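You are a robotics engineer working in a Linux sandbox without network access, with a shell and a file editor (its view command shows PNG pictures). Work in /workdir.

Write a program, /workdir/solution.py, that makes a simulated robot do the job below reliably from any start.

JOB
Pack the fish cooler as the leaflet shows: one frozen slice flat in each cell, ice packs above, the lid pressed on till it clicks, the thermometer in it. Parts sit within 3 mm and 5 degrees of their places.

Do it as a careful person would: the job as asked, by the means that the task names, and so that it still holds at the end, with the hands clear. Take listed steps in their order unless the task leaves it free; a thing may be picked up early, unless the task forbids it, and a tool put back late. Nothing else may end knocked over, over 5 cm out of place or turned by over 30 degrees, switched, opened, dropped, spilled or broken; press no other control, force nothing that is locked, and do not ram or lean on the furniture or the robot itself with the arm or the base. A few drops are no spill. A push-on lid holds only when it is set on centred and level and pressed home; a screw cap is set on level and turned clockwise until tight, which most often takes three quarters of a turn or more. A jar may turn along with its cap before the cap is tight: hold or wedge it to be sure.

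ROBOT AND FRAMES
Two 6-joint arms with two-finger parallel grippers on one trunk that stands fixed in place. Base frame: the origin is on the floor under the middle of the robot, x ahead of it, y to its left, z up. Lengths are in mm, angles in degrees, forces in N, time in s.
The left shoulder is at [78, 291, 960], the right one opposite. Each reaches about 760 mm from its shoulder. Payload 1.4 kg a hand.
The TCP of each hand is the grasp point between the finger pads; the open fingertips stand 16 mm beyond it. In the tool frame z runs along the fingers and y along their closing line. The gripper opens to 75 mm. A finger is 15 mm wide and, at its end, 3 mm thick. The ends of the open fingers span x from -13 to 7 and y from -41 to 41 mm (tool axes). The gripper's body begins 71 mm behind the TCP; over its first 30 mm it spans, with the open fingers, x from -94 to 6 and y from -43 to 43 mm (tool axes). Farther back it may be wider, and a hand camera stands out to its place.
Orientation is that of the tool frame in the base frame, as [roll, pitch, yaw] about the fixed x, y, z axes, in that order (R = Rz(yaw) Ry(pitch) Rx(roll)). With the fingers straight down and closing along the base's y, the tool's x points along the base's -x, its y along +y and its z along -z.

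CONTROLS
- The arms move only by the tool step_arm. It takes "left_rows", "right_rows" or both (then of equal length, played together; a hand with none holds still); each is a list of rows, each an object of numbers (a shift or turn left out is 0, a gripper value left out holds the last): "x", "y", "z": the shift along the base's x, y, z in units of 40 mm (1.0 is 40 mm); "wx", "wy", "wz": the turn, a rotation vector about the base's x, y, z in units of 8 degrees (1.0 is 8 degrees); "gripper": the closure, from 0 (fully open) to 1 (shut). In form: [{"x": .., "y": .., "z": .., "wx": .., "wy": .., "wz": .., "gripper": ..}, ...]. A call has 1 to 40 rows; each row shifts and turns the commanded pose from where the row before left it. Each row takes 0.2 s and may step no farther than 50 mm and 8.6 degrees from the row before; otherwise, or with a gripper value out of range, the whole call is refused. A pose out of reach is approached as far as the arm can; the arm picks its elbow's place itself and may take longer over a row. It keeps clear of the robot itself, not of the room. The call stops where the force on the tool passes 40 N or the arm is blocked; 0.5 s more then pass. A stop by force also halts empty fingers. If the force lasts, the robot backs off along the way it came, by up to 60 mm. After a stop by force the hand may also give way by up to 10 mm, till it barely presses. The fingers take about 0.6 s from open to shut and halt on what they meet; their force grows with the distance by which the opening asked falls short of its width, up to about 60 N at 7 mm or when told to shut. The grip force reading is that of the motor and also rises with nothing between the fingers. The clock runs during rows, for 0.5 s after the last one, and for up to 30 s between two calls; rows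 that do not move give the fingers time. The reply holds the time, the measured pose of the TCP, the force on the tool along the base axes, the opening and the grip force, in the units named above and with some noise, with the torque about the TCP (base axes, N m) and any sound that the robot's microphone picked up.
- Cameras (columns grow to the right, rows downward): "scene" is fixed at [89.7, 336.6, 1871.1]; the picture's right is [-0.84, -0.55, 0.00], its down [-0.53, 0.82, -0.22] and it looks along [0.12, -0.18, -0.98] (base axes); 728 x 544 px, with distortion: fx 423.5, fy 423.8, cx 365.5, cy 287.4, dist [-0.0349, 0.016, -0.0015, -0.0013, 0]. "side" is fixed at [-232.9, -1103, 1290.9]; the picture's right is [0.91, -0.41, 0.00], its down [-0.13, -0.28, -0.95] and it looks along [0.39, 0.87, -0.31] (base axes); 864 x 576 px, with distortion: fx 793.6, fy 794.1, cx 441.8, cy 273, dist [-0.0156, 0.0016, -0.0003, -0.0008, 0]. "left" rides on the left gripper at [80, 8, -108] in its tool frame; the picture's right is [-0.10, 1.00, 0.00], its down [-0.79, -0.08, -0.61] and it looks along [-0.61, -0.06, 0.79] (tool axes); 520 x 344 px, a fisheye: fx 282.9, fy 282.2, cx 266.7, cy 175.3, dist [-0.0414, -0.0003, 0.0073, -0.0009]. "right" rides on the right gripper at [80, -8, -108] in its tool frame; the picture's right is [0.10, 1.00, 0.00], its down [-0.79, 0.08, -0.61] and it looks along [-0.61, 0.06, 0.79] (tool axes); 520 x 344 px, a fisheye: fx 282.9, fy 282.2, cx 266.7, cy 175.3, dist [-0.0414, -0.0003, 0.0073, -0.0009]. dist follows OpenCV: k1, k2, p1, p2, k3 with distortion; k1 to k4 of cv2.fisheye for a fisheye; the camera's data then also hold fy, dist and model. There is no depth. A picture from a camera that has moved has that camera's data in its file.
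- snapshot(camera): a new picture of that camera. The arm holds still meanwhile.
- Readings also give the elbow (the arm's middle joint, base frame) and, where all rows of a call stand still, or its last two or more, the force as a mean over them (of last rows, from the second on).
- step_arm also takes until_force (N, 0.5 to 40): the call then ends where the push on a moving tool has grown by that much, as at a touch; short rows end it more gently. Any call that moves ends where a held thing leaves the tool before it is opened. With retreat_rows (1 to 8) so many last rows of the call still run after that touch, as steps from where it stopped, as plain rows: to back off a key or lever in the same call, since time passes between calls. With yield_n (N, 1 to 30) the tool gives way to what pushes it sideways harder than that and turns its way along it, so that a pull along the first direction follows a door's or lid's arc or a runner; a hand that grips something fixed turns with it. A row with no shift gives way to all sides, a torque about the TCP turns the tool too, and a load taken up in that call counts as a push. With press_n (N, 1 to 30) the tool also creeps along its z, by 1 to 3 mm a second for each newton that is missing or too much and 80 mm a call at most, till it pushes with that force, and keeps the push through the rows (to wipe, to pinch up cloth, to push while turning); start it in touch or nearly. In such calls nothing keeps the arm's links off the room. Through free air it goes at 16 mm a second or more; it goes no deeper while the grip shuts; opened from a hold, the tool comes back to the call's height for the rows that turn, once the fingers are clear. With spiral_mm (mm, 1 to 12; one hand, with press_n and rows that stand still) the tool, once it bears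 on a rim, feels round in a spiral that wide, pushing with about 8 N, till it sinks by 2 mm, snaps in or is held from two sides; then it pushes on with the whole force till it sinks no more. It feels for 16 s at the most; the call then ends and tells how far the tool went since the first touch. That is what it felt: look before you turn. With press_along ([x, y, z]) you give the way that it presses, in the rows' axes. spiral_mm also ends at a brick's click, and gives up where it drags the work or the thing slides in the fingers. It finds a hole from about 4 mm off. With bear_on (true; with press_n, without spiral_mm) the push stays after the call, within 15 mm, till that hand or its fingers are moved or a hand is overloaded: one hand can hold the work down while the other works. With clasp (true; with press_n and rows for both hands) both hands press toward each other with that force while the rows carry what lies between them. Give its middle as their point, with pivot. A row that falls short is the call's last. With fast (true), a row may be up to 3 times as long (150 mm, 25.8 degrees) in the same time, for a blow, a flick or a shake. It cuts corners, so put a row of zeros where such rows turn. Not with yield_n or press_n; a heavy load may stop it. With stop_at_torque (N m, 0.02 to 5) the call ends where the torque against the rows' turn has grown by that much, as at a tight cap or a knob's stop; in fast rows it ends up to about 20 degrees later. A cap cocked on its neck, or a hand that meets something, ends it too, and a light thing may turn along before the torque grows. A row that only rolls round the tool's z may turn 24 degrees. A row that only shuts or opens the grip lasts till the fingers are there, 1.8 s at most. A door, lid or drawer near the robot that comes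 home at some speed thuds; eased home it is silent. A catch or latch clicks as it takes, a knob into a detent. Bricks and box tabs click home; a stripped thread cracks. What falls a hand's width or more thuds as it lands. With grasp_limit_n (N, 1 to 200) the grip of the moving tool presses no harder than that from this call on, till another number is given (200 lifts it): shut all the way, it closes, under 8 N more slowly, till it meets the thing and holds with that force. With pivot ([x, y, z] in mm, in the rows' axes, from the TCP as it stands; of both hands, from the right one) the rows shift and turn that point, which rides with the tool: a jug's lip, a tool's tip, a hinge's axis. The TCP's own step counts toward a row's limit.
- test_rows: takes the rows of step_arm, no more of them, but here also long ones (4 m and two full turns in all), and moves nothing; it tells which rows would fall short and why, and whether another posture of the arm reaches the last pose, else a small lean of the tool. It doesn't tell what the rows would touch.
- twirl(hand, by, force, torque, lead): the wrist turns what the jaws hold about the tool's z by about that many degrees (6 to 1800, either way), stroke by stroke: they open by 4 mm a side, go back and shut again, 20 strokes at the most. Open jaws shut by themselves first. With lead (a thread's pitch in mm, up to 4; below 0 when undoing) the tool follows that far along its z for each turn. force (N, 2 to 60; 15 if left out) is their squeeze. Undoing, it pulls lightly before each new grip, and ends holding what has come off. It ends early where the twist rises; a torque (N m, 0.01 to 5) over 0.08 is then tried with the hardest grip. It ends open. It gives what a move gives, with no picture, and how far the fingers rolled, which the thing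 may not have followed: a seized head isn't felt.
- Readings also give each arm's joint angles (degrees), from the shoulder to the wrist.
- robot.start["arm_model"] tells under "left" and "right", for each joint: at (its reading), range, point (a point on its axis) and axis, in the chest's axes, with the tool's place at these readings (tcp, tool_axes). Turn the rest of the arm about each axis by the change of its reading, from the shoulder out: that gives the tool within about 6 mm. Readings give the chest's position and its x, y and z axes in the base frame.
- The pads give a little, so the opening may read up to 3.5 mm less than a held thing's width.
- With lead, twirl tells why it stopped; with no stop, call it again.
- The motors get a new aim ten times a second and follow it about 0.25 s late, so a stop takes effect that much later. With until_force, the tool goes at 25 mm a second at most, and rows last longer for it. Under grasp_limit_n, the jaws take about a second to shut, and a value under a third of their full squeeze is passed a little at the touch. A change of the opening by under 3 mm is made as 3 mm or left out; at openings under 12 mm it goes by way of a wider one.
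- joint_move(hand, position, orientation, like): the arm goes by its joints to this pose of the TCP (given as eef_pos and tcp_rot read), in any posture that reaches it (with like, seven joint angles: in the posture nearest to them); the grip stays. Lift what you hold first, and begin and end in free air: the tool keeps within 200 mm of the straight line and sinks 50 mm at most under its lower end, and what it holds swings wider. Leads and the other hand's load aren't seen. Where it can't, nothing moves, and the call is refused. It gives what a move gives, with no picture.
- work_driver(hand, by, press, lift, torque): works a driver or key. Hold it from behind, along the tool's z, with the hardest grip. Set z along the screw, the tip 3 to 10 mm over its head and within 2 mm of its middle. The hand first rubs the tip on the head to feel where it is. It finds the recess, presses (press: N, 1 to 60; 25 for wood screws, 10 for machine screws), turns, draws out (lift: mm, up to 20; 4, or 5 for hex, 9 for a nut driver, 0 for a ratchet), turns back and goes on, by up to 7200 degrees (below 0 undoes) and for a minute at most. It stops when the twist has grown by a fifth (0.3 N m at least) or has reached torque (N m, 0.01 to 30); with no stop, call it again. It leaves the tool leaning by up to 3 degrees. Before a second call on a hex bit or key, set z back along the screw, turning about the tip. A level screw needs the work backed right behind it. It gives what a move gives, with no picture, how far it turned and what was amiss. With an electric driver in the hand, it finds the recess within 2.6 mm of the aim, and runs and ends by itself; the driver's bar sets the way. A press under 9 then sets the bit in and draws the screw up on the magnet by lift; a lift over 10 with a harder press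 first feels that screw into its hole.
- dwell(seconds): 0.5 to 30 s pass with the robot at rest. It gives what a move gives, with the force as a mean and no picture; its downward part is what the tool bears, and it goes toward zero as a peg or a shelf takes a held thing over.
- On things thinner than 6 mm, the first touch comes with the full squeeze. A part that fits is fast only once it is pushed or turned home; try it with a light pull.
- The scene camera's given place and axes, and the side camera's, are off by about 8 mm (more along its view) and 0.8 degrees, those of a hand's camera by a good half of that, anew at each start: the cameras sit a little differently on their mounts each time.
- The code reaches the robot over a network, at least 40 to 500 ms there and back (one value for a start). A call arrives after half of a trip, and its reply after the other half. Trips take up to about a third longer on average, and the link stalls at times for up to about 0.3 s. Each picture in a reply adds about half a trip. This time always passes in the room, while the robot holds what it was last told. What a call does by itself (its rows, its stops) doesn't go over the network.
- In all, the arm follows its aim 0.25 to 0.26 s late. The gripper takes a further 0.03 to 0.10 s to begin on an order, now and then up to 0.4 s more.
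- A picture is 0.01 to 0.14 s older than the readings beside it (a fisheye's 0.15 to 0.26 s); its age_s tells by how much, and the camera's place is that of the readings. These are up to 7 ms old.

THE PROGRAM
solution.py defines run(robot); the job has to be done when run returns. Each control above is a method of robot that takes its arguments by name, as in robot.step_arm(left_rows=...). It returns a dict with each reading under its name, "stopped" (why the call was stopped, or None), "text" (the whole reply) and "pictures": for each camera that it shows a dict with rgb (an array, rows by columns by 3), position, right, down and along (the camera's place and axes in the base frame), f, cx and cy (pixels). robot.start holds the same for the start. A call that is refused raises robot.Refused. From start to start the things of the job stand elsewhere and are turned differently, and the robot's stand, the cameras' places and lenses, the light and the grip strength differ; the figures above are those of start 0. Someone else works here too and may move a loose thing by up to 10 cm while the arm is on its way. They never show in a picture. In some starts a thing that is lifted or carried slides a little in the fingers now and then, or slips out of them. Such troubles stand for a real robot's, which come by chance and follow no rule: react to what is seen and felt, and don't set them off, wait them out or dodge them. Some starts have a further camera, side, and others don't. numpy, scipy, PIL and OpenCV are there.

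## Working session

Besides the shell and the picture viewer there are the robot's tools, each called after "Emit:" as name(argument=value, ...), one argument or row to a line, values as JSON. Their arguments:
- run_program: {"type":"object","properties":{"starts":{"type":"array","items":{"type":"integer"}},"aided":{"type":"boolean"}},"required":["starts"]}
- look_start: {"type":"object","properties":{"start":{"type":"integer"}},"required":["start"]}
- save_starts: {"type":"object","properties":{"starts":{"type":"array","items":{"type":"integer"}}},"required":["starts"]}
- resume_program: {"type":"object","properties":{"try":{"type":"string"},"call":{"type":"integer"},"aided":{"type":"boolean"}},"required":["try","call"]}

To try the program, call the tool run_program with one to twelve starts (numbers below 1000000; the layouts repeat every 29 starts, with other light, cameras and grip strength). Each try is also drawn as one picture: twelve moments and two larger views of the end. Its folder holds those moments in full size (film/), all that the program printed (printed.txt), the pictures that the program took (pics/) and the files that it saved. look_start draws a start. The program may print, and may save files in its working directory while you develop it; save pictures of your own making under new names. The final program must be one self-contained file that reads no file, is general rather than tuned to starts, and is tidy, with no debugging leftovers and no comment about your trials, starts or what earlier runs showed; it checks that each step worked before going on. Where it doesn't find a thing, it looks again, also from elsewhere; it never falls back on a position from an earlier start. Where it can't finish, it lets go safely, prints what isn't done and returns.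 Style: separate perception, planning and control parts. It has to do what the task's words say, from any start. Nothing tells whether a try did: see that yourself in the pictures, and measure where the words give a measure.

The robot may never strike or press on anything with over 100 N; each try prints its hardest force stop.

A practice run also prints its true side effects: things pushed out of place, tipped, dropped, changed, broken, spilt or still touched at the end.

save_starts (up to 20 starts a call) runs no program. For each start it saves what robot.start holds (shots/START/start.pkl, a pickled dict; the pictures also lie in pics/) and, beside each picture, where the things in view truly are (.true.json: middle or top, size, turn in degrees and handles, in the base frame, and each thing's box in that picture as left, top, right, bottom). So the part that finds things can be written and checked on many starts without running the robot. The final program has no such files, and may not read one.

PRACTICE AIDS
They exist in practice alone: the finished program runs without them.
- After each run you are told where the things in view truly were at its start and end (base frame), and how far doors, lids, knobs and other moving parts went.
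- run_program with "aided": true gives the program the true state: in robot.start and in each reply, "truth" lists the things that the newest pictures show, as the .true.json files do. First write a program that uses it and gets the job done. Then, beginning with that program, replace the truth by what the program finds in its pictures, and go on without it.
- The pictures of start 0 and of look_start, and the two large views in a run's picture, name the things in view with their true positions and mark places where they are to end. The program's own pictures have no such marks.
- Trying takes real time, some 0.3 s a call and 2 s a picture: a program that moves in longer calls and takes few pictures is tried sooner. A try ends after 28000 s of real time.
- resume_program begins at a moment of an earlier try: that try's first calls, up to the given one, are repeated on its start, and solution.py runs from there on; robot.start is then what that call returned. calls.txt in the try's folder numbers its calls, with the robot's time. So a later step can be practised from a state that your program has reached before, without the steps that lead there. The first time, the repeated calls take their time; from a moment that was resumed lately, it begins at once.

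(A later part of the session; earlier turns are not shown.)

```bash
cd /workdir/dev && cat src/a_head.py src/b_perc.py
```

```text
"""Packs the fish cooler: dividers, slices, ice packs, lid and thermometer, in the leaflet's order.

Lengths are in mm and angles in degrees. Poses are 4 x 4 matrices. A part's own frame has its origin
in the middle of its underside, x along its length and z up.

Perception  finds the parts by their coloured outlines and fits their poses to the pictures.
Planning    models the arms and chooses the hand, the grasp and the way for each part.
Control     moves the arms, and checks each pick and each placing by sight and by touch.
"""
import copy
import math
import re
from collections import Counter
from dataclasses import dataclass, replace

import cv2
import numpy as np
from scipy.linalg import block_diag
from scipy.ndimage import map_coordinates
from scipy.spatial.transform import Rotation

TABLE = 740.0
TRAY = 744.0
WORK_AREA = (150, 740, -460, 760)
PLATFORM_EDGE = (172.0, 875.0)      # x and z of the edge of the trunk that hides what lies near it


# ======================================================================================================
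# Geometry
# ======================================================================================================

def frame(rotation=None, position=(0, 0, 0)):
    pose = np.eye(4)
    if rotation is not None:
        pose[:3, :3] = rotation
    pose[:3, 3] = position
    return pose


def shift(x=0.0, y=0.0, z=0.0):
    return frame(None, (x, y, z))


def turn(axis, angle):
    i, j = {"x": (1, 2), "y": (2, 0), "z": (0, 1)}[axis]
    pose = np.eye(4)
    pose[i, i] = pose[j, j] = math.cos(math.radians(angle))
    pose[j, i] = math.sin(math.radians(angle))
    pose[i, j] = -pose[j, i]
    return pose


def level(x, y, z, yaw):
    return shift(x, y, z) @ turn("z", yaw)


def inverse(pose):
    return frame(pose[:3, :3].T, -pose[:3, :3].T @ pose[:3, 3])


def apply(pose, points):
    return np.asarray(points) @ pose[:3, :3].T + pose[:3, 3]


def twist(vector):
    """The pose for three shifts and a rotation vector."""
    return frame(cv2.Rodrigues(np.radians(np.asarray(vector[3:6], float)))[0], vector[:3])


def untwist(pose):
    return np.r_[pose[:3, 3], Rotation.from_matrix(pose[:3, :3]).as_rotvec(degrees=True)]


def gap(start, end):
    """Shift and turn from one pose to another, along the axes that both are given in."""
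    return untwist(frame(end[:3, :3] @ start[:3, :3].T, end[:3, 3] - start[:3, 3]))


def moved(pose, step):
    """The pose after a step as gap() gives it."""
    return frame(twist(step)[:3, :3] @ pose[:3, :3], pose[:3, 3] + step[:3])


def yaw_of(pose):
    return math.degrees(math.atan2(pose[1, 0], pose[0, 0]))


def lean_of(pose):
    return math.degrees(math.acos(min(1.0, pose[2, 2])))


def levelled(pose, z=None):
    return level(pose[0, 3], pose[1, 3], pose[2, 3] if z is None else z, yaw_of(pose))


def apart(one, other):
    """Distance between two poses as seen from above."""
    return float(np.hypot(*(one[:2, 3] - other[:2, 3])))


def unit(vectors):
    return vectors / np.maximum(np.linalg.norm(vectors, axis=-1, keepdims=True), 1e-9)


def norm(vector):
    return float(np.linalg.norm(vector))


# ======================================================================================================
# Perception
# ======================================================================================================

# Weights on red, green and blue that are high inside an outline of that colour and low around it.
COLOURS = {"blue": (-1, 0, 1), "liner": (1, 0, -1), "pink": (1, -2, 1), "cyan": (-1, 1, 0),
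           "yellow": (.5, .5, -1), "white": (.33, .33, .33), "dark": (-.33, -.33, -.33)}
BLEED = 0.4     # pixels by which blur and glare may swell or shrink a whole outline


@dataclass
class Outline:
    """Points on the edges of a shape. Of an upright side, the top or the foot bounds what is seen.

    A vital outline has to show for the shape to count as seen. Slack is how far the true edge may be off it.
    """
    colour: str
    top: np.ndarray
    foot: np.ndarray
    tangent: np.ndarray
    rounding: float = 0.0
    vital: bool = True
    slack: float = 0.0

    def normals(self):
        return np.cross(self.tangent, (0, 0, 1))

    def facing(self, eye):
        return ((eye - self.top) * self.normals()).sum(1) > 0

    def seen_from(self, eye):
        """The silhouette's points, and the directions that lead out of it."""
        core = np.where(self.facing(eye)[:, None], self.foot, self.top)
        outward = unit(np.cross(self.tangent, eye - core))
        return core + self.rounding * outward, outward

    def trusted(self, eye):
        return np.ones(len(self.top), bool)


class Ridge(Outline):
    """A top face that is told from its surroundings only where its own sides do not show beside it."""

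    def trusted(self, eye):
        return ~self.facing(eye)


class Seam(Outline):
    """The groove between two rounded walls; the nearer of them bounds what is seen."""

    def seen_from(self, eye):
        side = np.sign(((eye - self.top) * self.normals()).sum(1))[:, None]
        core = self.top + self.rounding * (side * self.normals() - (0, 0, 1))
        outward = unit(np.cross(self.tangent, eye - core))
        return core - side * self.rounding * outward, outward

    def trusted(self, eye):
        sight = eye - self.top
        return sight[:, 2] > -.36 * (sight * self.normals()).sum(1)


def prism(colour, places, normals, foot, top, rounding=0.0, **traits):
    places, normals = np.array(places, float), unit(np.array(normals, float))
    ones = np.ones(len(places))
    return Outline(colour, np.c_[places, ones * (top - rounding)], np.c_[places, ones * (foot + rounding)],
                   np.c_[-normals[:, 1], normals[:, 0], ones * 0], rounding, **traits)


def box(colour, length, width, foot, top, rounding=0.0, corner=2.0, at=0.0, step=4.0, **traits):
    half = np.array([length, width]) / 2 - rounding
    places, normals = [], []
    for axis in (0, 1):
        span = max(half[1 - axis] - corner, 0.5)
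        for along in np.linspace(-span, span, max(4, int(2 * span / step), min(18, int(span)))):
            for sign in (-1, 1):
                places.append(np.roll([sign * half[axis], along], axis) + (at, 0))
                normals.append(np.roll([sign, 0], axis))
    return prism(colour, places, normals, foot, top, rounding, **traits)


def seam(colour, length, width, height, rounding):
    line = box(colour, length, width, height, height, corner=8)
    return Seam(colour, line.top, line.foot, line.tangent, rounding, slack=.2)


def oval(colour, length, width, height, count, **traits):
    angles = np.linspace(0, 2 * np.pi, count, endpoint=False)
    ring = np.c_[np.cos(angles), np.sin(angles)]
    return prism(colour, ring * (length / 2, width / 2), ring * (width, length), height, height, **traits)


def dark_flesh():
    """The two dark wedges that cross a slice."""
    corners = [np.array([(a * (y - 6) * .23, b * y), (a, -.23 * b)])
               for a in (-1, 1) for b in (-1, 1) for y in (13, 15, 17, 19, 21)]
    return prism("dark", *np.swapaxes(corners, 0, 1), 18.2, 18.2, vital=False)


def lid_outlines(height):
    """The two handles, the thermometer's hole and the edge, on a lid whose top face is at that height."""
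    handles = [box("blue", 56.7, 15.6, height, height + 19, rounding=3, at=at, step=2.5) for at in (-56.8, 56.8)]
    edge = box("white", 252, 174, height - 16, height, rounding=1, corner=8, step=8, vital=False)
    return handles + [oval("dark", 6, 6, height, 12, vital=False), Ridge(**vars(edge))]


def finger_outline(opening):
    """The fingers as the hand's camera sees them, in the tool frame."""
    heights = np.array([13, 5, -5, -15, -25, -35, -45.])
    outer = np.c_[5.8 + (16 - heights) / 130, [2.8, 4.2, 5.9, 7.8, 11.9, 16, 20.1], heights]
    heights = np.array([15, 5, -5, -15, -25, -35.])
    inner = np.c_[[-.6, -14.6, -23.4, -31.1, -39.1, -47.1], 1.9 * (16 - heights) / 50, heights]
    tip = np.array([[3.7, .5, 16], [3.7, 1.5, 16]])
    points, tangents = [], []
    for side in (1, -1):
        for chain, sense in ((outer, 1), (inner, -1), (tip, 1)):
            chain = (chain + (0, opening / 2, 0)) * (1, side, 1)
            for a, b in zip(chain, chain[1:]):
                points += [a + share * (b - a) for share in (.125, .375, .625, .875)]
                tangents += [unit(b - a) * -sense * side] * 4
    return Outline("dark", np.array(points), np.array(points), np.array(tangents))


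@dataclass(eq=False)
class Kind:
    name: str
    size: tuple
    outlines: list
    count: int = 1
    rests_on: float = TRAY

    def corners(self, grow=0.0):
        x, y, z = self.size[0] / 2 + grow, self.size[1] / 2 + grow, self.size[2]
        return np.array([(a, b, c) for c in (0, z) for a, b in ((-x, -y), (x, -y), (x, y), (-x, y))])


LID_TOP, STEM = 16.7, 15.5      # height of the lid's top face; length of the thermometer's stem
BASE = Kind("base", (252, 174, 62), [seam("liner", 239.8, 161, 60.9, 1.5)], rests_on=TABLE)
LONG = Kind("long divider", (226, 3, 24), [box("yellow", 225.4, 2.9, 23.5, 23.5)])
CROSS = Kind("cross divider", (148, 3, 42), [box("yellow", 147.7, 3.1, 41.5, 41.5)], count=2)
SLICE = Kind("slice", (62, 50, 18), [oval("pink", 59.4, 48, 17.5, 48, slack=.7), dark_flesh(),
                                     oval("white", 4.9, 4.9, 18.2, 16, vital=False)], count=6)
ICE = Kind("ice pack", (148, 56, 20), [box("cyan", 146.2, 55.5, .9, 19.9, rounding=3.9)], count=3)
LID = Kind("lid", (252, 174, 36), lid_outlines(LID_TOP))
CLOSED = Kind("closed cooler", (252, 174, 94), lid_outlines(58 + LID_TOP), rests_on=TABLE)
THERMOMETER = Kind("thermometer", (36, 36, 28), [oval("white", 31.7, 31.7, 27.8, 32, slack=.5),
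                                                 oval("dark", 3.5, 3.5, 27.7, 24, vital=False)], rests_on=747.0)
KINDS = (BASE, LID, LONG, CROSS, ICE, SLICE, THERMOMETER)


class View:
    """A picture with its lens and the pose that it was taken from."""

    def __init__(self, picture, pose=None):
        self.rgb = picture["rgb"].astype(np.float32)
        self.focal = np.array([picture["f"], picture.get("fy", picture["f"])])
        self.centre = np.array([picture["cx"], picture["cy"]])
        self.dist = np.r_[picture.get("dist", []), np.zeros(5)]
        self.fisheye = picture.get("model") == "fisheye"
        self.pose = stated_pose(picture) if pose is None else pose
        self.clear = np.zeros(self.rgb.shape[:2], np.uint8)
        self.clear[3:-3, 3:-3] = 1
        self._channels = {}

    def project(self, points):
        """Pixels for points in the camera's own frame."""
        k = self.dist
        if self.fisheye:
            radius = np.hypot(points[..., 0], points[..., 1]) + 1e-9
            angle = np.minimum(np.arctan2(radius, points[..., 2]), 1.5)
            a2 = angle * angle
            bent = angle * (1 + a2 * (k[0] + a2 * (k[1] + a2 * (k[2] + a2 * k[3]))))
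            return points[..., :2] * (bent / radius)[..., None] * self.focal + self.centre
        depth = np.maximum(points[..., 2], 1.0)
        x, y = np.clip(points[..., 0] / depth, -2, 2), np.clip(points[..., 1] / depth, -2, 2)
        r2 = x * x + y * y
        gain = 1 + r2 * (k[0] + r2 * (k[1] + r2 * k[4]))
        return np.stack([x * gain + 2 * k[2] * x * y + k[3] * (r2 + 2 * x * x),
                         y * gain + k[2] * (r2 + 2 * y * y) + 2 * k[3] * x * y], -1) * self.focal + self.centre

    def pixels(self, points):
        return self.project(apply(inverse(self.pose), points))

    def cover(self, corners, margin=3):
        """Rules out what lies behind the convex body with these corners, given in the camera's frame."""
        corners = np.asarray(corners, float)
        shares = np.linspace(0, 1, 5)[:, None, None, None]
        cloud = (corners[None, :, None] * shares + corners[None, None] * (1 - shares)).reshape(-1, 3)
        hull = cv2.convexHull(np.round(self.project(cloud)).astype(np.int32))
        cv2.fillConvexPoly(self.clear, hull, 0)
        cv2.polylines(self.clear, [hull], True, 0, 2 * margin + 1)

    def cover_hand(self, mount, opening):
        finger = np.array([(6, 0, 16), (6, 3, 16), (-3, 0, 16), (7, 8, -15), (7.5, 24, -52), (-24, 0, -5),
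                           (-60, 0, -50), (7.5, 0, -60), (0, 24, -70)]) + (0, opening / 2, 0)
        body = [(x, y, z) for x in (-94, 8) for y in (-55, 55) for z in (-62, -100)]
        for corners in (finger, finger * (1, -1, 1), body):
            self.cover(apply(inverse(mount), corners), 2)

    def cover_trunk(self):
        x, z = PLATFORM_EDGE
        if self.pose[2, 3] > z:
            corners = np.array([(x, -425, z), (x, 425, z), (-150, 425, z), (-150, -425, z)])
            rim = np.vstack([np.linspace(a, b, 120) for a, b in zip(corners, np.roll(corners, -1, 0))])
            cv2.fillPoly(self.clear, [np.round(self.pixels(rim)).astype(np.int32)], 0)

    def share_shown(self, points):
        """The share of some points that neither the hand nor the trunk hides."""
        (x, z), eye = PLATFORM_EDGE, self.pose[:3, 3]
        over_edge = (eye[0] >= x) | ((points[:, 0] - eye[0]) * (eye[2] - z) > (x - eye[0]) * (eye[2] - points[:, 2]))
        return float(np.mean(over_edge & self.is_clear(self.pixels(points))))

    def confined(self, points):
        """This view, with only what shows through the opening that these points go round."""
        view = copy.copy(self)
        hull = cv2.convexHull(np.round(self.pixels(points)).astype(np.int32))
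        view.clear = self.clear * cv2.fillConvexPoly(np.zeros_like(self.clear), hull, 1)
        return view

    def sample(self, image, pixels, order=1):
        return map_coordinates(image, [pixels[..., 1], pixels[..., 0]], order=order, cval=0)

    def is_clear(self, pixels):
        return self.sample(self.clear, pixels, 0) > 0

    def channel(self, colour):
        if colour not in self._channels:
            self._channels[colour] = self.rgb @ np.array(COLOURS[colour], np.float32)
        return self._channels[colour]

    def likeness(self, colour):
        """How much each pixel looks like that colour, whatever the light on it."""
        logs = np.log(self.rgb + 8)
        red, blue = logs[..., 0] - logs[..., 1], logs[..., 2] - logs[..., 1]
        if colour == "white":
            return logs.min(2) / 0.8
        if colour == "pink":
            return np.clip((red + .7 * blue - .05) / .1, 0, 1) * np.clip((blue + .2) / .1, 0, 1)
        if colour == "yellow":
            return np.clip((-blue - red - .1) / .3, 0, 1)
        if colour == "cyan":
            return np.clip((-red - .7 * blue - .08) / .15, 0, 1) * np.clip((.4 - blue) / .15, 0, 1)
        if colour == "liner":
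            return -np.clip((blue - red) / .3, 0, 2)
        return np.clip((blue - red - .2) / .4, 0, 1) * np.clip((blue + .6 * red + .06) / .12, 0, 1)


def stated_pose(picture):
    axes = np.array([picture["right"], picture["down"], picture["along"]]).T
    return frame(Rotation.from_matrix(axes).as_matrix(), picture["position"])
< truncated lines 358-385 >
..., np.float32(.35)))
        facing = (view.pose[0, 3] - x) * normal[0] + (view.pose[1, 3] - y) * normal[1] > 0
        responses.append(np.where(facing, edges[1], edges[0]))
    rows, columns = x.shape[0] - 2 * pad, x.shape[1] - 2 * pad
    best, best_yaw = np.zeros((rows, columns), np.float32), np.zeros((rows, columns))
    for yaw in np.arange(0, 180, 2 if kind.size[0] > 100 else 10):
        offsets = np.round(places @ turn("z", yaw)[:2, :2].T / cell).astype(int) + pad
        score = np.zeros((rows, columns), np.float32)
        for (i, j), bearing in zip(offsets, np.round((bearings + yaw) / 10).astype(int) % 36):
            score += responses[bearing][i:i + rows, j:j + columns]
        best_yaw[score > best] = yaw
        best = np.maximum(best, score)
    best /= len(places)
    found = []
    while len(found) < most and best.max() > 0.5:
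        i, j = np.unravel_index(best.argmax(), best.shape)
        found.append((float(best[i, j]), level(x[i + pad, j + pad], y[i + pad, j + pad], floor, best_yaw[i, j])))
        footprint = (apply(found[-1][1], kind.corners(15)[:4])[:, :2] - (area[0], area[2])) / cell
        cv2.fillConvexPoly(best, np.round(footprint[:, ::-1]).astype(np.int32), 0)
    return found


def trace(view, outline, pose, radius):
    """Looks across an outline, posed in the camera's frame, for the picture's edges.

    Returns the outline's points, the edge pixels, their normals, which points are in view and which found one.
    """
    points, outward = outline.seen_from(inverse(pose)[:3, 3])
    pixels = view.project(apply(pose, points))
    along = unit(view.project(apply(pose, points + outline.tangent * .2)) - pixels)
    across = np.c_[-along[:, 1], along[:, 0]]
    across *= np.sign(((view.project(apply(pose, points + outward * .2)) - pixels) * across).sum(1))[:, None]
    steps = np.arange(-math.ceil(radius) - 1.5, math.ceil(radius) + 1.6, 0.5)
    line = pixels[:, None] + steps[None, :, None] * across[:, None]
    profile = sum(view.sample(view.channel(outline.colour), line + side * along[:, None]) for side in (-1, 0, 1)) / 3
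    light = view.sample(view.channel("white"), line)
    clear = view.is_clear(line)
    fall = (profile[:, :-4] - profile[:, 4:]) * (clear[:, :-4] & clear[:, 4:])
    contrast = fall / (np.maximum(light[:, :-4], light[:, 4:]) + 30)
    steps = steps[2:-2]
    peak = (fall[:, 1:-1] >= fall[:, :-2]) & (fall[:, 1:-1] > fall[:, 2:]) & (contrast[:, 1:-1] > 0.05)
    merit = peak * fall[:, 1:-1] * np.exp(-.5 * (steps[1:-1] / radius) ** 2)
    rows, at = np.arange(len(points)), merit.argmax(1) + 1
    before, here, after = fall[rows, at - 1], fall[rows, at], fall[rows, at + 1]
    offset = steps[at] + .25 * (before - after) / np.minimum(before - 2 * here + after, -1e-6)
    middle = len(steps) // 2 + 2
    in_view = clear[:, middle - 3] & clear[:, middle + 3] & outline.trusted(inverse(pose)[:3, 3])
    return points, pixels + offset[:, None] * across, across, in_view, in_view & (merit.max(1) > 0)


@dataclass
class Fit:
    values: np.ndarray
    covariance: np.ndarray
    surprise: float
    matched: np.ndarray
    in_view: np.ndarray
    total: np.ndarray
    score: np.ndarray

    def holds(self, index=0, least_seen=0.3, least_matched=0.65):
        """Whether enough of that shape is in view, and most of what is in view lies on edges."""
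        return (self.in_view[index] >= least_seen * self.total[index]
                and self.matched[index] >= least_matched * self.in_view[index])


def fit(view, shapes, poses_for, mean, covariance, radius, start=None):
    """Fits values with a Gaussian prior so that the shapes, posed by poses_for(values), lie on the edges."""
    nudge, count = 1e-3, len(mean)
    values = np.array(mean if start is None else start, float)
    prior = np.linalg.inv(covariance)
    origins = [inverse(pose) for pose in poses_for(values)]
    rates = np.zeros((len(shapes), 6, count))
    for j in range(count):
        for i, pose in enumerate(poses_for(values + nudge * np.eye(count)[j])):
            change = origins[i] @ pose
            rates[i, :, j] = np.r_[change[:3, 3], change[2, 1], change[0, 2], change[1, 0]] / nudge
    stages = 2 + int(2 * math.log2(radius / 1.5))
    for reach in list(np.geomspace(radius, 2, stages)) + [2]:
        traces = [[trace(view, outline, pose, reach) for outline in shape]
                  for shape, pose in zip(shapes, poses_for(values))]
        for scale in (reach / 1.5, reach / 2.5, reach / 4):
            information, pull = prior.copy(), prior @ (mean - values)
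            tally = np.zeros((len(shapes), 4))
            for i, pose in enumerate(poses_for(values)):
                for outline, (points, edges, across, in_view, found) in zip(shapes[i], traces[i]):
                    seen = apply(pose, points)
                    pixels = view.project(seen)
                    miss = ((edges - pixels) * across).sum(1)
                    slope = ((view.project(seen[None] + .01 * pose[:3, :3].T[:, None]) - pixels) * across).sum(2).T / .01
                    jacobian = np.c_[slope, np.cross(points, slope)] @ rates[i]
                    per_mm = np.linalg.norm(slope, axis=1)
                    width = np.hypot(scale, outline.slack * per_mm)
                    weight = found / (1 + (miss / width) ** 2) ** 2 / (1.4 * width) ** 2
                    swelling = (weight @ jacobian) / (weight.sum() + BLEED ** -2)
                    information += jacobian.T @ (weight[:, None] * (jacobian - swelling))
                    pull += (jacobian - swelling).T @ (weight * miss)
                    matched = (found & (abs(miss) < .6 + (.4 + outline.slack) * per_mm)).sum()
                    tally[i] += np.r_[np.array([matched, in_view.sum(), len(points)]) * outline.vital, matched]
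            values = values + np.linalg.solve(information, pull)
    surprise = math.sqrt((values - mean) @ prior @ (values - mean))
    return Fit(values, np.linalg.inv(information), surprise, *tally.T)


def fit_part(view, kind, guess, spread, radius, axes=np.eye(4)):
    """The pose of one part near a guess, and the fit. The spread is along and about axes set in the part."""
    def fit_near(pose):
        near = inverse(view.pose) @ pose @ axes
        result = fit(view, [kind.outlines], lambda values: [near @ twist(values) @ inverse(axes)], np.zeros(6),
                     np.diag(np.square(spread)), radius)
        return pose @ axes @ twist(result.values) @ inverse(axes), result

    pose, result = fit_near(guess)
    if kind is THERMOMETER and view.fisheye:
        return along_needle(view, pose), result
    slide = ends_offset(view, kind, pose) if kind in (LONG, CROSS) and view.fisheye else 0
    return fit_near(pose @ shift(slide)) if abs(slide) > .5 else (pose, result)


def ends_offset(view, kind, pose):
    """How far along its length a divider has to go for its ends to lie where the yellow ends."""
    length, _, height = kind.size
    slides, eye = np.arange(-24, 24.1, .25), (inverse(pose) @ view.pose)[0, 3]
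    yellow, response = np.maximum(view.channel("yellow"), 0), 0
    for sign in (-1, 1):
        for z in (height - .5, .5) if sign * eye > length / 2 + 8 else (height - .5,):
            inner, outer = (view.pixels(apply(pose, np.outer(slides + sign * (length / 2 + beyond), (1, 0, 0))
                                              + (0, 0, z))) for beyond in (-1.4, .8))
            fall = view.sample(yellow, inner) - view.sample(yellow, outer)
            response = response + fall * view.is_clear(inner) * view.is_clear(outer) * np.exp(-(slides / 30) ** 2)
    return slides[response.argmax()] if response.max() > 20 else 0


def refit(view, kind, guess, spread, radius, **demands):
    """The pose of a part near a guess, or None where the picture does not bear it out."""
    pose, result = fit_part(view, kind, guess, spread, radius)
    return pose if result.holds(**demands) and result.surprise < 7 else None


def along_needle(view, pose):
    """The thermometer's pose, turned so that its x runs along the needle."""
    angles = np.radians(np.arange(360))
    rays = np.c_[np.cos(angles), np.sin(angles), angles * 0][:, None] * np.linspace(4, 9.5, 12)[:, None] + (0, 0, 27.8)
    light = view.sample(view.channel("white"), view.pixels(apply(pose, rays))).mean(1)
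    return pose @ turn("z", np.argmin(sum(np.roll(light, step) for step in range(-4, 5))))


def search(view, kind, near, span, floor, least_seen=0.3):
    """The poses, nearest first, at which a hand's camera shows such a part on that floor around a place."""
    x, y = near[:2, 3]
    poses = []
    for _, pose in detect(view, kind, (x - span, x + span, y - span, y + span), 2, floor, kind.count + 2):
        spread = (4, 4, 2, .4, .4, 25 if kind is SLICE else .1 if kind is THERMOMETER else 3)
        poses.append(refit(view, kind, aligned(pose, near), spread, 7, least_seen=least_seen))
    return sorted((pose for pose in poses if pose is not None), key=lambda pose: apart(pose, near))


def aligned(pose, like):
    """Of the two poses that a half turn makes alike, the one nearer to another."""
    return pose if pose[:3, 0] @ like[:3, 0] >= 0 else pose @ turn("z", 180)


def overlap(kind, pose, other_kind, other_pose, grow=0.0):
    """Whether the footprints of two parts meet."""
    shapes = [apply(p, k.corners(g)[:4])[:, :2].astype(np.float32)
              for k, p, g in ((kind, pose, grow), (other_kind, other_pose, 0))]
    return cv2.intersectConvexConvex(*shapes)[0] > 0


@dataclass(eq=False)
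class Part:
    kind: Kind
    pose: np.ndarray

    def marks(self):
        """Points on what the part is known by."""
        return apply(self.pose, np.vstack([outline.top for outline in self.kind.outlines if outline.vital]))

    def meets(self, other, grow=None):
        grow = -min(self.kind.size[1] / 2 - 1.5, 8) if grow is None else grow
        return overlap(self.kind, self.pose, other.kind, other.pose, grow)


def survey(views, known=(), kinds=KINDS):
    """The parts that the fixed camera's pictures show lying about, apart from those already known."""
    parts = list(known)
    for kind in kinds:
        candidates = []
        for view in views:
            for score, pose in detect(view, kind, WORK_AREA, 3, kind.rests_on, kind.count + 3):
                pose, result = fit_part(view, kind, pose, (3, 3, 3, .2, .2, 20 if kind is SLICE else 2), 3)
                if score > (.85 if kind in (LID, CLOSED, THERMOMETER) else .6) and result.holds(least_matched=.4):
                    merit = score + .5 * result.matched[0] / result.total[0]
                    candidates.append((merit, Part(kind, levelled(pose, kind.rests_on))))
        for _, part in sorted(candidates, key=lambda candidate: -candidate[0]):
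            if sum(other.kind is kind for other in parts) < kind.count and not any(map(part.meets, parts)):
                parts.append(part)
    return parts[len(known):]


def same_spot(kind, pose, other):
    """Whether two sightings must be of the same part, as two of them could not lie so."""
    return abs(pose[2, 3] - other[2, 3]) < .6 * kind.size[2] and Part(kind, pose).meets(Part(kind, other))


def locate(view, part, others, least_seen):
    """A part's pose where it was or, if it has been moved, nearby; None where it does not show."""
    kind = part.kind
    turned = 15 if kind is SLICE else .1 if kind is THERMOMETER else 2
    pose = refit(view, kind, part.pose, (4, 4, 1.5, .35, .35, turned), 8, least_seen=least_seen)
    if pose is not None:
        return pose
    return next((pose for pose in search(view, kind, part.pose, 130, part.pose[2, 3], least_seen)
                 if not any(same_spot(kind, pose, other.pose) for other in others)), None)


def sharpen(view, part):
    """Refines a pose that was just seen, from nearer by, where less of the part may show."""
    turned = 4 if part.kind is SLICE else .1 if part.kind is THERMOMETER else .8
    radius = 22 if part.kind is BASE else 7
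    pose = refit(view, part.kind, part.pose, (2.5, 2.5, 1.5, .3, .3, turned), radius, least_seen=.15)
    if pose is not None:
        part.pose = pose
    return pose is not None


def scour(view, kind, near):
    """The poses of such parts around a place, at whatever height they lie."""
    return [pose for floor in (kind.rests_on, 760, 776, 792, 806) for pose in search(view, kind, near, 150, floor, .5)]


def held_pose(view, kind, tool, guess):
    """The pose of a part in the fingers, also if it has slid down or tipped there; None where it does not show."""
    def fit_from(slide, spread, radius):
        return fit_part(view, kind, guess @ grip @ slide @ inverse(grip), spread, radius, grip)

    def in_picture(pose):
        return view.pixels(apply(pose, kind.corners()))

    loose = 2 if kind is SLICE else .1 if kind is THERMOMETER else .6
    grip = levelled(inverse(guess) @ tool @ shift(z=12))
    pose, result = fit_from(shift(), (1.2, .4, 2.2, .5, 2, loose), 6)
    if not result.holds(least_matched=.85, least_seen=0):
        slides = [shift(z=z) @ turn("y", pitch) for z in (-1, -6) for pitch in (-16, -9, -3, 3, 9, 16)]
        attempts = [fit_from(slide, (2.5, 1, 3, 1, 5, 3 * loose), 10) for slide in slides + [shift(-8), shift(8)]]
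        slid, better = max(attempts, key=lambda attempt: attempt[1].score[0] - attempt[1].surprise
                           - .5 * abs((inverse(guess) @ attempt[0])[0, 3]))
        if better.score[0] > 1.15 * result.score[0] + 3 and abs(in_picture(slid) - in_picture(pose)).max() > 4:
            pose, result = slid, better
    shows = result.score[0] > 40 or result.holds(least_seen=.15, least_matched=.45)
    return pose if shows and result.surprise < 7 else None


def seat_offset(view, kind, base, seat, guess):
    """A part's pose in the frame of its seat in the cooler; None where it does not show there."""
    if base.kind is BASE:
        view = view.confined(apply(base.pose, [(x, y, 62) for x in (-114, 114) for y in (-75, 75)]))
    turned = 6 if kind is SLICE else .1 if kind is THERMOMETER else 1.5
    seat = base.pose @ seat
    seated = replace(kind, outlines=[Ridge(**vars(kind.outlines[0]))]) if kind is ICE else kind
    pose = refit(view, seated, seat @ levelled(guess, 0), (2.5, 2.5, .4, .3, .3, turned), 9, least_seen=.3)
    if pose is None:
        found = [pose for rise in (0, 12) for pose in search(view, kind, seat, 24, seat[2, 3] + rise)]
        pose = refit(view, kind, found[0] if found else seat @ guess, (3, 3, 6, 5, 5, turned), 12, least_seen=.3)
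    return None if pose is None else inverse(seat) @ pose


def lies_flat(offset):
    return offset[2, 3] < 3.5 and lean_of(offset) < 4


def misfit(kind, offset):
    """How far a part is off its seat, as a share of the 3 mm and 5 degrees that are allowed."""
    turned = 0 if kind is THERMOMETER else abs(yaw_of(offset))
    return max(norm(offset[:2, 3]) / 3, turned / 5) if lies_flat(offset) else math.inf
```

```bash
cd /workdir/dev && sed -n 222,256p src/b_perc.py; cat src/c_kin.py src/d_plan.py
```

```text
    def is_clear(self, pixels):
        return self.sample(self.clear, pixels, 0) > 0

    def channel(self, colour):
        if colour not in self._channels:
            self._channels[colour] = self.rgb @ np.array(COLOURS[colour], np.float32)
        return self._channels[colour]

    def likeness(self, colour):
        """How much each pixel looks like that colour, whatever the light on it."""
        logs = np.log(self.rgb + 8)
        red, blue = logs[..., 0] - logs[..., 1], logs[..., 2] - logs[..., 1]
        if colour == "white":
            return logs.min(2) / 0.8
        if colour == "pink":
            return np.clip((red + .7 * blue - .05) / .1, 0, 1) * np.clip((blue + .2) / .1, 0, 1)
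        if colour == "yellow":
            return np.clip((-blue - red - .1) / .3, 0, 1)
        if colour == "cyan":
            return np.clip((-red - .7 * blue - .08) / .15, 0, 1) * np.clip((.4 - blue) / .15, 0, 1)
        if colour == "liner":
            return -np.clip((blue - red) / .3, 0, 2)
        return np.clip((blue - red - .2) / .4, 0, 1) * np.clip((blue + .6 * red + .06) / .12, 0, 1)


def stated_pose(picture):
    axes = np.array([picture["right"], picture["down"], picture["along"]]).T
    return frame(Rotation.from_matrix(axes).as_matrix(), picture["position"])


def detect(view, kind, area, cell, floor, most=8):
    """Likely level poses of a kind of part on that floor, best first, by matching its outline in plan."""
    outlines = [outline for outline in kind.outlines if outline.vital]
    places = np.vstack([outline.top[:, :2] + outline.rounding * outline.normals()[:, :2] for outline in outlines])
    normals = np.vstack([outline.normals() for outline in outlines])
# ======================================================================================================
# Planning
# ======================================================================================================

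SIDES = {"left": 1, "right": -1}
DOWN = turn("y", 180)
UPPER_ARM, FOREARM, WRIST, HAND, TCP_OFFSET = 264.0, 252.2, 73.8, 166.6, 44.0
# Azimuth, shoulder, elbow bend, wrist pitch, wrist lean and roll, a little inside their stops.
JOINT_RANGE = np.array([(-140, 140), (-80, 110), (14, 156), (-70, 98), (-80, 80), (-113, 113)])


def forward(hand, q):
    return (shift(60, 300 * SIDES[hand], 960) @ turn("z", q[0]) @ shift(20) @ turn("y", q[1]) @ shift(z=UPPER_ARM)
            @ turn("y", q[2]) @ shift(z=FOREARM) @ turn("y", q[3]) @ shift(z=WRIST)
            @ turn("x", q[4]) @ turn("z", q[5]) @ shift(TCP_OFFSET, 0, HAND))


def joints_for(hand, tool):
    """Joint angles for a tool pose; beyond the arm's reach the elbow comes out straight."""
    x, y, z = tool[:3, 3] - TCP_OFFSET * tool[:3, 0] - HAND * tool[:3, 2] - (60, 300 * SIDES[hand], 960)
    azimuth = math.atan2(y, x)
    axes = turn("z", -math.degrees(azimuth)) @ tool
    pitch = math.atan2(axes[0, 2], axes[2, 2]) % (2 * math.pi)
    out, up = math.hypot(x, y) - 20 - WRIST * math.sin(pitch), z - WRIST * math.cos(pitch)
    bend = math.acos(max(-1, min(1, (out ** 2 + up ** 2 - UPPER_ARM ** 2 - FOREARM ** 2) / (2 * UPPER_ARM * FOREARM))))
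    shoulder = math.atan2(out, up) - math.atan2(FOREARM * math.sin(bend), UPPER_ARM + FOREARM * math.cos(bend))
    return np.degrees([azimuth, shoulder, bend, pitch - shoulder - bend,
                       -math.asin(max(-1, min(1, axes[1, 2]))), math.atan2(axes[1, 0], axes[1, 1])])


def weight_torques(q):
    """Torques (N m) that the arm's own weight puts on shoulder, elbow and wrist."""
    upper, fore, wrist = np.sin(np.radians(np.cumsum(q[1:4])))
    at_wrist = wrist * (1.1 * WRIST + .7 * .3 * HAND)
    at_elbow = at_wrist + fore * FOREARM * 2.0
    return np.array([at_elbow + upper * UPPER_ARM * 3.15, at_elbow, at_wrist]) * 9.8e-3


class ArmModel:
    """Where a hand and its camera truly are, given the readings.

    Its values: six joint offsets, three joints' sag per N m, the camera's seat, and the hand's shift at a
    place in the middle of the arm's range.
    """
    SPREAD = np.array([1.5, 2.5, 2.5, 3, 2, 3.5, .08, .08, .15, 4, 4, 4, .45, .45, .45, 14, 14, 4])

    def __init__(self, hand, stated_mount):
        self.hand = hand
        self.stated_mount = stated_mount
        self._middle = shift(420, 300 * SIDES[hand], 800) @ DOWN
        self.values = np.r_[np.zeros(6), .14, .15, .3, np.zeros(9)]
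        self.offset = self._offset(self.values)
        self.setbacks = Counter()

    def mount(self, values=None):
        return self.stated_mount @ twist((self.values if values is None else values)[9:15])

    @staticmethod
    def _deflection(q, values):
        return values[:6] + np.r_[0, values[6:9] * weight_torques(q), 0, 0]

    def _deflected(self, reading, values):
        q = joints_for(self.hand, reading)
        return forward(self.hand, q + self._deflection(q, values))

    def _offset(self, values):
        return values[15:18] + self._middle[:3, 3] - self._deflected(self._middle, values)[:3, 3]

    def adopt(self, values):
        self.values, self.offset = values, self._offset(values)

    def true_pose(self, reading, values=None):
        if values is None:
            return shift(*self.offset) @ self._deflected(reading, self.values)
        return shift(*self._offset(values)) @ self._deflected(reading, values)

    def _joints(self, tool):
        true = joints_for(self.hand, shift(*-self.offset) @ tool)
        first = true - self._deflection(true, self.values)
        return true, true - self._deflection(first, self.values)

    def reading_for(self, tool):
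        return forward(self.hand, self._joints(tool)[1])

    def room(self, tool):
        """Degrees left to the nearest joint stop at this pose, and mm left to the trunk."""
        true, read = self._joints(tool)
        leeway = min((read - JOINT_RANGE[:, 0]).min(), (JOINT_RANGE[:, 1] - read).min(), true[2] - JOINT_RANGE[2, 0])
        return leeway, trunk_clearance(forward(self.hand, read)) if leeway > 0 else 0.0


# Balls (middle and radius, in the tool frame) that hold the camera, the gripper's body and the fingers.
HAND_BALLS = np.array([(80, 0, -112, 30), (-60, 0, -80, 70)] + [
    (x, side * y, z, radius) for side in (-1, 1)
    for x, y, z, radius in ((0, 40, 16, 17), (0, 50, -55, 18), (-20, 30, -40, 38), (-30, 60, -125, 34))], float)


def trunk_clearance(tool):
    """How far the hand keeps off the shoulders and off the platform that they stand on."""
    x, y, z = apply(tool, HAND_BALLS[:, :3]).T
    platform = np.linalg.norm(np.maximum([x - 165, abs(y) - 425, z - 850], 0), axis=0)
    return float(np.min(np.minimum(platform, np.hypot(x - 60, abs(y) - 300) - 72) - HAND_BALLS[:, 3]))


def nearest_allowed(hand, tool):
    """The pose, pushed off the trunk and brought within the joints' range."""
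    for _ in range(6):
        tool = shift(max(0.0, 4 - trunk_clearance(tool))) @ tool
    return forward(hand, np.clip(joints_for(hand, tool), *JOINT_RANGE.T))


class Calibration:
    """Refines an arm's model, and the places of some landmarks, picture by picture."""
    JITTER = np.array([.5, .5, .5, .15, .15, .15])

    def __init__(self, model, landmarks):
        self.model, self.landmarks = model, landmarks
        self.size = len(model.values)
        self.values = np.r_[model.values, np.zeros(3 * len(landmarks))]
        spreads = [(2.5, 2.5, 12 if part.kind is SLICE else 2) for part in landmarks]
        self.covariance = np.diag(np.r_[model.SPREAD, np.ravel(spreads)] ** 2)
        self.pictures = 0

    def landmark(self, index, values=None):
        x, y, yaw = (self.values if values is None else values)[self.size + 3 * index:][:3]
        return self.landmarks[index].pose @ level(x, y, 0, yaw)

    def _fit(self, view, shapes, poses_for, radius, tries, shifts=()):
        mean, covariance = np.r_[self.values, np.zeros(6)], block_diag(self.covariance, np.diag(self.JITTER ** 2))
        starts = [mean] + list(np.random.default_rng(0).multivariate_normal(mean, covariance, tries - 1))
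        starts += [mean + np.r_[np.zeros(15), by, np.zeros(len(mean) - 17)] for by in shifts]
        fits = [fit(view, shapes, poses_for, mean, covariance, radius, start) for start in starts]
        return max(fits, key=lambda result: result.matched.sum())

    def _likely_shifts(self, view, target):
        """Shifts of the hand that would put one of the parts that the picture shows on the target."""
        x, y = target.pose[:2, 3]
        found = detect(view, target.kind, (x - 75, x + 75, y - 75, y + 75), 3, target.pose[2, 3], 3)
        return [(x, y) - pose[:2, 3] for _, pose in found]

    def _keep(self, result):
        self.values, self.covariance = result.values[:-6], result.covariance[:-6, :-6]
        self.model.adopt(self.values[:self.size])

    def add_fingers(self, picture, opening):
        def poses_for(values):
            return [inverse(self.model.mount(values)) @ twist(values[-6:])]
        result = self._fit(View(picture), [[finger_outline(opening)]], poses_for, 12, 4)
        if result.holds(least_matched=.5) and result.surprise < 6:
            self._keep(result)

    def add(self, picture, opening, target):
        """Takes in a picture that the hand took of one of the landmarks; tells whether it could be used."""
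        self.add_fingers(picture, opening)
        reading = stated_pose(picture) @ inverse(self.model.stated_mount)

        def camera(values):
            return self.model.true_pose(reading, values) @ twist(values[-6:]) @ self.model.mount(values)

        view = View(picture, camera(np.r_[self.values, np.zeros(6)]))
        view.cover_hand(self.model.mount(), opening)
        chosen = [i for i, part in enumerate(self.landmarks)
                  if view.is_clear(view.pixels(apply(self.landmark(i), part.kind.outlines[0].top))).mean() > .3]
        shifts = self._likely_shifts(view, target) if self.pictures == 0 else ()
        for final in (False, True):
            if not chosen:
                return False

            def poses_for(values):
                seen_from = inverse(camera(values))
                return [seen_from @ self.landmark(i, values) for i in chosen]

            shapes = [self.landmarks[i].kind.outlines for i in chosen]
            result = self._fit(view, shapes, poses_for, 14, (16, 6, 6, 3)[min(self.pictures, 3)], shifts)
            sound = [i for n, i in enumerate(chosen) if result.holds(n, .25)]
            if final or sound == chosen:
                break
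            chosen = sound
        if sound != chosen or result.matched.sum() < 70 or result.surprise > 9:
            return False
        self._keep(result)
        self.pictures += 1
        return True


def calibration_tour(hand, landmarks):
    """Landmarks to look at, each with a turn of the tool, such that every joint's deviation shows."""
    shoulder = shift(60, 300 * SIDES[hand])
    base, lid, ice, slices = (sorted((part for part in landmarks if part.kind is kind),
                                     key=lambda part: apart(part.pose, shoulder)) for kind in (BASE, LID, ICE, SLICE))
    if hand == "left":
        tour = [(base, 0, 12), (base, 10, 32), (base, -60, 5), (base, 40, 0), (slices, 30, 15), (slices, 0, 30),
                (lid, -20, 15), (lid, 70, 0), (base, 95, 5), (base, 0, 5)]
    else:
        tour = [(ice[1:], 0, 15), (ice, 0, 32), (ice, 60, 5), (slices[1:], -60, 5), (slices[2:], 0, 0),
                (slices[::-1], -30, 20), (base, -40, 25), (base, 0, 30)]
    for targets, roll, tilt in tour:
        for target in targets[:1]:
            x, y = target.pose[:2, 3] - shoulder[:2, 3]
            yield target, tool_at(*target.pose[:2, 3], 860, math.degrees(math.atan2(y, x)) + roll, tilt)


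@dataclass(eq=False)
class Step:
    """A step of the leaflet: where parts of one kind belong in the base's frame, and how they are set there."""
    kind: Kind
    seats: list
    stations: tuple     # heights over the seat at which the hand looks and corrects its aim
    drop: float         # height over the seat at which the part is let go; below zero it is borne down
    push: float         # how far past the seat the soft arm is sent to press the part home
    spread: float       # how far the fingers open to let go


FLOOR, LEDGE, RIM = 12.0, 36.0, 62.0
BAYS = (-76.7, 0.0, 76.7)
STEPS = (Step(LONG, [shift(z=FLOOR)], (56, 32), -1.5, 25, 11),
         Step(CROSS, [level(x, 0, FLOOR, 90) for x in (-38.5, 38.5)], (55,), -1.5, 25, 11),
         Step(SLICE, [level(x, y, FLOOR, 90) for x in BAYS for y in (-37.6, 37.6)], (55,), 2.5, 0, 4.5),
         Step(ICE, [level(x, 0, LEDGE, 90) for x in BAYS], (32,), 0, 0, 5),
         Step(LID, [shift(z=60)], (12,), -1.5, 0, 15),
         Step(THERMOMETER, [level(0, 0, 59.3, 37)], (24,), -1.5, 30, 7))
TRAVEL_HEIGHT = 885.0


def evasion(kind, pose, back):
    """How far ahead a carried part has to go to keep off the trunk, and off the leaflet that leans at the back."""
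    x, _, z = apply(pose, kind.corners()).T
    return max(PLATFORM_EDGE[0] + 25 - x.min(), min(0.0, (back + .55 * (z - TABLE) - x).min()))


def tucked(kind, end, past, height):
    """A part over its seat with one end dipped; that end's foot is so high, and so far past its place."""
    half = kind.size[0] / 2
    return shift(end * (half + past), 0, height) @ turn("y", 7 * end) @ shift(-end * half)


@dataclass(eq=False)
class Grasp:
    """A way to hold a part: the tool's pose in the part's frame, and what the fingers meet there."""
    tool: np.ndarray
    tilt: float
    width: float
    opening: float
    force: float
    cost: float
    fits_cooler: bool


def tool_at(x, y, tip_height, yaw, tilt):
    """The tool pose with the fingertips at a point; tilted fingers point away from the camera's side."""
    return level(x, y, tip_height, yaw) @ turn("y", -tilt) @ DOWN @ shift(-1.5, 0, -16)


def grasp_family(tips, yaws, tilts, best_tilt, width, opening, force, cost=0.0, fits_cooler=True):
    return [Grasp(turn("z", flip) @ tool_at(*tips, yaw, tilt), tilt, width, opening, force,
                  cost + abs(tilt - best_tilt) / 8, fits_cooler) for flip in (0, 180) for yaw in yaws for tilt in tilts]


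GRASPS = {
    BASE: grasp_family((0, 81, 47), (0, 180), (0, 15), 0, 12, 34, 45)
    + grasp_family((120, 0, 47), (90, -90), (0, 15), 0, 12, 34, 45),
    LONG: grasp_family((-56, 0, 9), (0,), (0, 8, 16), 0, 3, 22, 35),
    CROSS: grasp_family((-18, 0, 27), (0,), (0, 8, 16, 24), 4, 3, 22, 35),
    SLICE: grasp_family((0, 0, 11), (0,), (-8, 0, 4, 10, 15, 20, 24, 28), 12, 50, 66, 20)
    + grasp_family((0, 0, 7), (0,), (-16, 36), 12, 50, 66, 20, 2, False)
    + grasp_family((0, 0, 7), (90,), (-24, -16, -8, 0, 12, 24), 12, 62, 75, 20, 5, False),
    ICE: grasp_family((-3, 0, 7.5), (0,), (0, 8, 15, 22, 30, 38), 16, 56, 72, 30)
    + grasp_family((-30, 0, 5), (0,), (30, 38, 46), 16, 56, 72, 50, 3, False),
    LID: grasp_family((56.3, 0, 21.5), (90, -90), (0, 8, 15, 22, 30, 36), 10, 56, 72, 45),
    THERMOMETER: [grasp for askew in (-60, -30, 0, 30, 60, 90) for grasp in
                  grasp_family((0, 0, 19), (askew - 37,), (-8, 0, 8, 16, 24), 6, 35, 52, 25, abs(askew) / 30)],
}


def suits_seat(kind, grasp, seat):
    """Whether the fingers' slanted backs and fronts keep off the cooler's rim at that seat."""
    backs_to_wall = kind is SLICE and (seat @ grasp.tool)[1, 0] * seat[1, 3] < 0
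    return grasp.fits_cooler and (grasp.tilt >= 10 or not backs_to_wall)


def strain(model, tool):
    """A cost for working at this pose and above it; infinite where the arm cannot."""
    leeway, clearance = model.room(tool)
    for rise in (35, TRAVEL_HEIGHT - tool[2, 3]) if leeway > 2 else ():
        leeway, clearance = np.minimum((leeway, clearance), np.add(model.room(shift(z=rise) @ tool), 2))
    if leeway <= 2 or clearance < -9:
        return math.inf
    return max(0.0, 14 - leeway) / 4 + max(0.0, 14 - clearance) * .1 + max(0.0, 4 - clearance) * .7


def finger_room(part, grasp, others):
    """Whether the open fingers come down beside the part without meeting a neighbour."""
    tips = part.pose @ grasp.tool @ shift(z=16)
    sweep = Kind("fingers", (24, grasp.opening + 12, 0), [])
    return not any(overlap(sweep, levelled(tips), other.kind, other.pose) for other in others if other is not part)


@dataclass
class Move:
    """One hand takes one part to a goal: in the base's frame if it is a seat's, else on the table."""
    cost: float
    hand: str
    part: Part
    grasp: Grasp
    goal: np.ndarray
    seat: int = None


def picks_for(models, part, others):
    """Cost, hand and grasp of each way to take a part, the easiest first."""
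    picks = [(grasp.cost + 2 * model.setbacks[grasp] + strain(model, part.pose @ grasp.tool), hand, grasp)
             for grasp in GRASPS[part.kind] for hand, model in models.items()]
    return sorted(((cost + (0 if finger_room(part, grasp, others) else 6), hand, grasp)
                   for cost, hand, grasp in picks if cost < math.inf), key=lambda pick: pick[0])


def placings_for(models, kind, base, seats):
    """Cost, goal and seat of each way to set a part in the cooler, by hand and grasp."""
    placings = {}
    for index, seat in seats.items():
        for goal in (seat, seat @ turn("z", 180)):
            for grasp in GRASPS[kind]:
                for hand, model in models.items():
                    cost = strain(model, base @ goal @ grasp.tool) if suits_seat(kind, grasp, goal) else math.inf
                    if cost < math.inf:
                        placings.setdefault((hand, grasp), []).append((cost, goal, index))
    return placings


def direct_moves(models, part, others, placings, base):
    return [Move(cost + more + abs(yaw_of(inverse(part.pose) @ base @ goal)) / 90, hand, part, grasp, goal, seat)
            for cost, hand, grasp in picks_for(models, part, others)
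            for more, goal, seat in placings.get((hand, grasp), ())]


def free_places(part, others, ground):
    """Level poses for a part within the ground's outline, with room for the fingers on both sides."""
    roomy = Kind("room", (part.kind.size[0] + 8, part.kind.size[1] + 40, 0), [])
    for x in np.arange(ground[:, 0].min() + 20, ground[:, 0].max(), 16):
        for y in np.arange(ground[:, 1].min() + 20, ground[:, 1].max(), 16):
            for yaw in range(0, 180, 20):
                pose = level(x, y, TRAY, yaw)
                inside = all(cv2.pointPolygonTest(ground, (float(a), float(b)), True) > -4
                             for a, b, _ in apply(pose, part.kind.corners()[:4]))
                if inside and not any(overlap(roomy, pose, other.kind, other.pose) for other in others
                                      if other is not part):
                    yield pose


def relay_move(models, part, others, placings, ground):
    """The best move of a part to a place on its tray from which a hand can take it to a seat."""
    best, least = None, math.inf
    picks = picks_for(models, part, others)
    for pose in sorted(free_places(part, others, ground), key=lambda pose: apart(pose, part.pose)) if picks else ():
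        if picks[0][0] + apart(pose, part.pose) / 200 > least:
            break
        onward = min(grasp.cost + strain(models[hand], pose @ grasp.tool) + min(way[0] for way in ways)
                     for (hand, grasp), ways in placings.items())
        for cost, hand, grasp in picks:
            for goal in (pose, pose @ turn("z", 180)):
                total = cost + onward + apart(goal, part.pose) / 200 + abs(yaw_of(inverse(part.pose) @ goal)) / 120
                if total < least:
                    total += strain(models[hand], goal @ grasp.tool)
                    if total < least:
                        best, least = Move(total, hand, part, grasp, goal), total
    return best


def next_move(models, choice, others, base, seats, ground):
    """The best move of one of some parts to a seat, hard seats first; failing that, a relay on the way there."""
    placings = placings_for(models, choice[0].kind, base, seats) if choice else {}
    moves = [move for part in choice for move in direct_moves(models, part, others, placings, base)]
    if moves:
        served = {move.seat: {other.part for other in moves if other.seat == move.seat} for move in moves}
        return min(moves, key=lambda move: move.cost + 2 * len(served[move.seat]))
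    for part in sorted(choice, key=lambda part: -part.pose[1, 3]):
        move = relay_move(models, part, others, placings, ground) if placings and part.kind in (SLICE, ICE) else None
        if move is not None:
            return move
    return None


def base_cost(model, base):
    """How hard the hardest seat is for that arm to serve, with the cooler standing there."""
    worst = 0.0
    for step in STEPS:
        for seat in step.seats:
            ways = placings_for({model.hand: model}, step.kind, base, {0: seat})
            worst = max(worst, min((grasp.cost + way[0] for (_, grasp), goals in ways.items() for way in goals),
                                   default=math.inf))
    return worst


def cooler_move(model, base, others):
    """The shortest slide of the cooler to where the arm serves its seats with ease; None if it stands well."""
    best, least = None, base_cost(model, base.pose)
    for distance in range(20, 141, 20):
        goal = shift(-distance if base.pose[0, 3] > 420 else distance) @ base.pose
        if least <= 2.6 or any(overlap(BASE, goal, other.kind, other.pose, -3) for other in others):
            break
        grips = [(grasp.cost + strain(model, base.pose @ grasp.tool) + strain(model, goal @ grasp.tool)
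                  + abs((goal @ grasp.tool)[1, 3] - goal[1, 3]) / 20, grasp) for grasp in GRASPS[BASE]]
        cost, grasp = min(grips, key=lambda grip: grip[0])
        there = base_cost(model, goal)
        if cost < math.inf and there < least - .3:
            best, least = Move(cost, model.hand, base, grasp, goal), there
    return best
```

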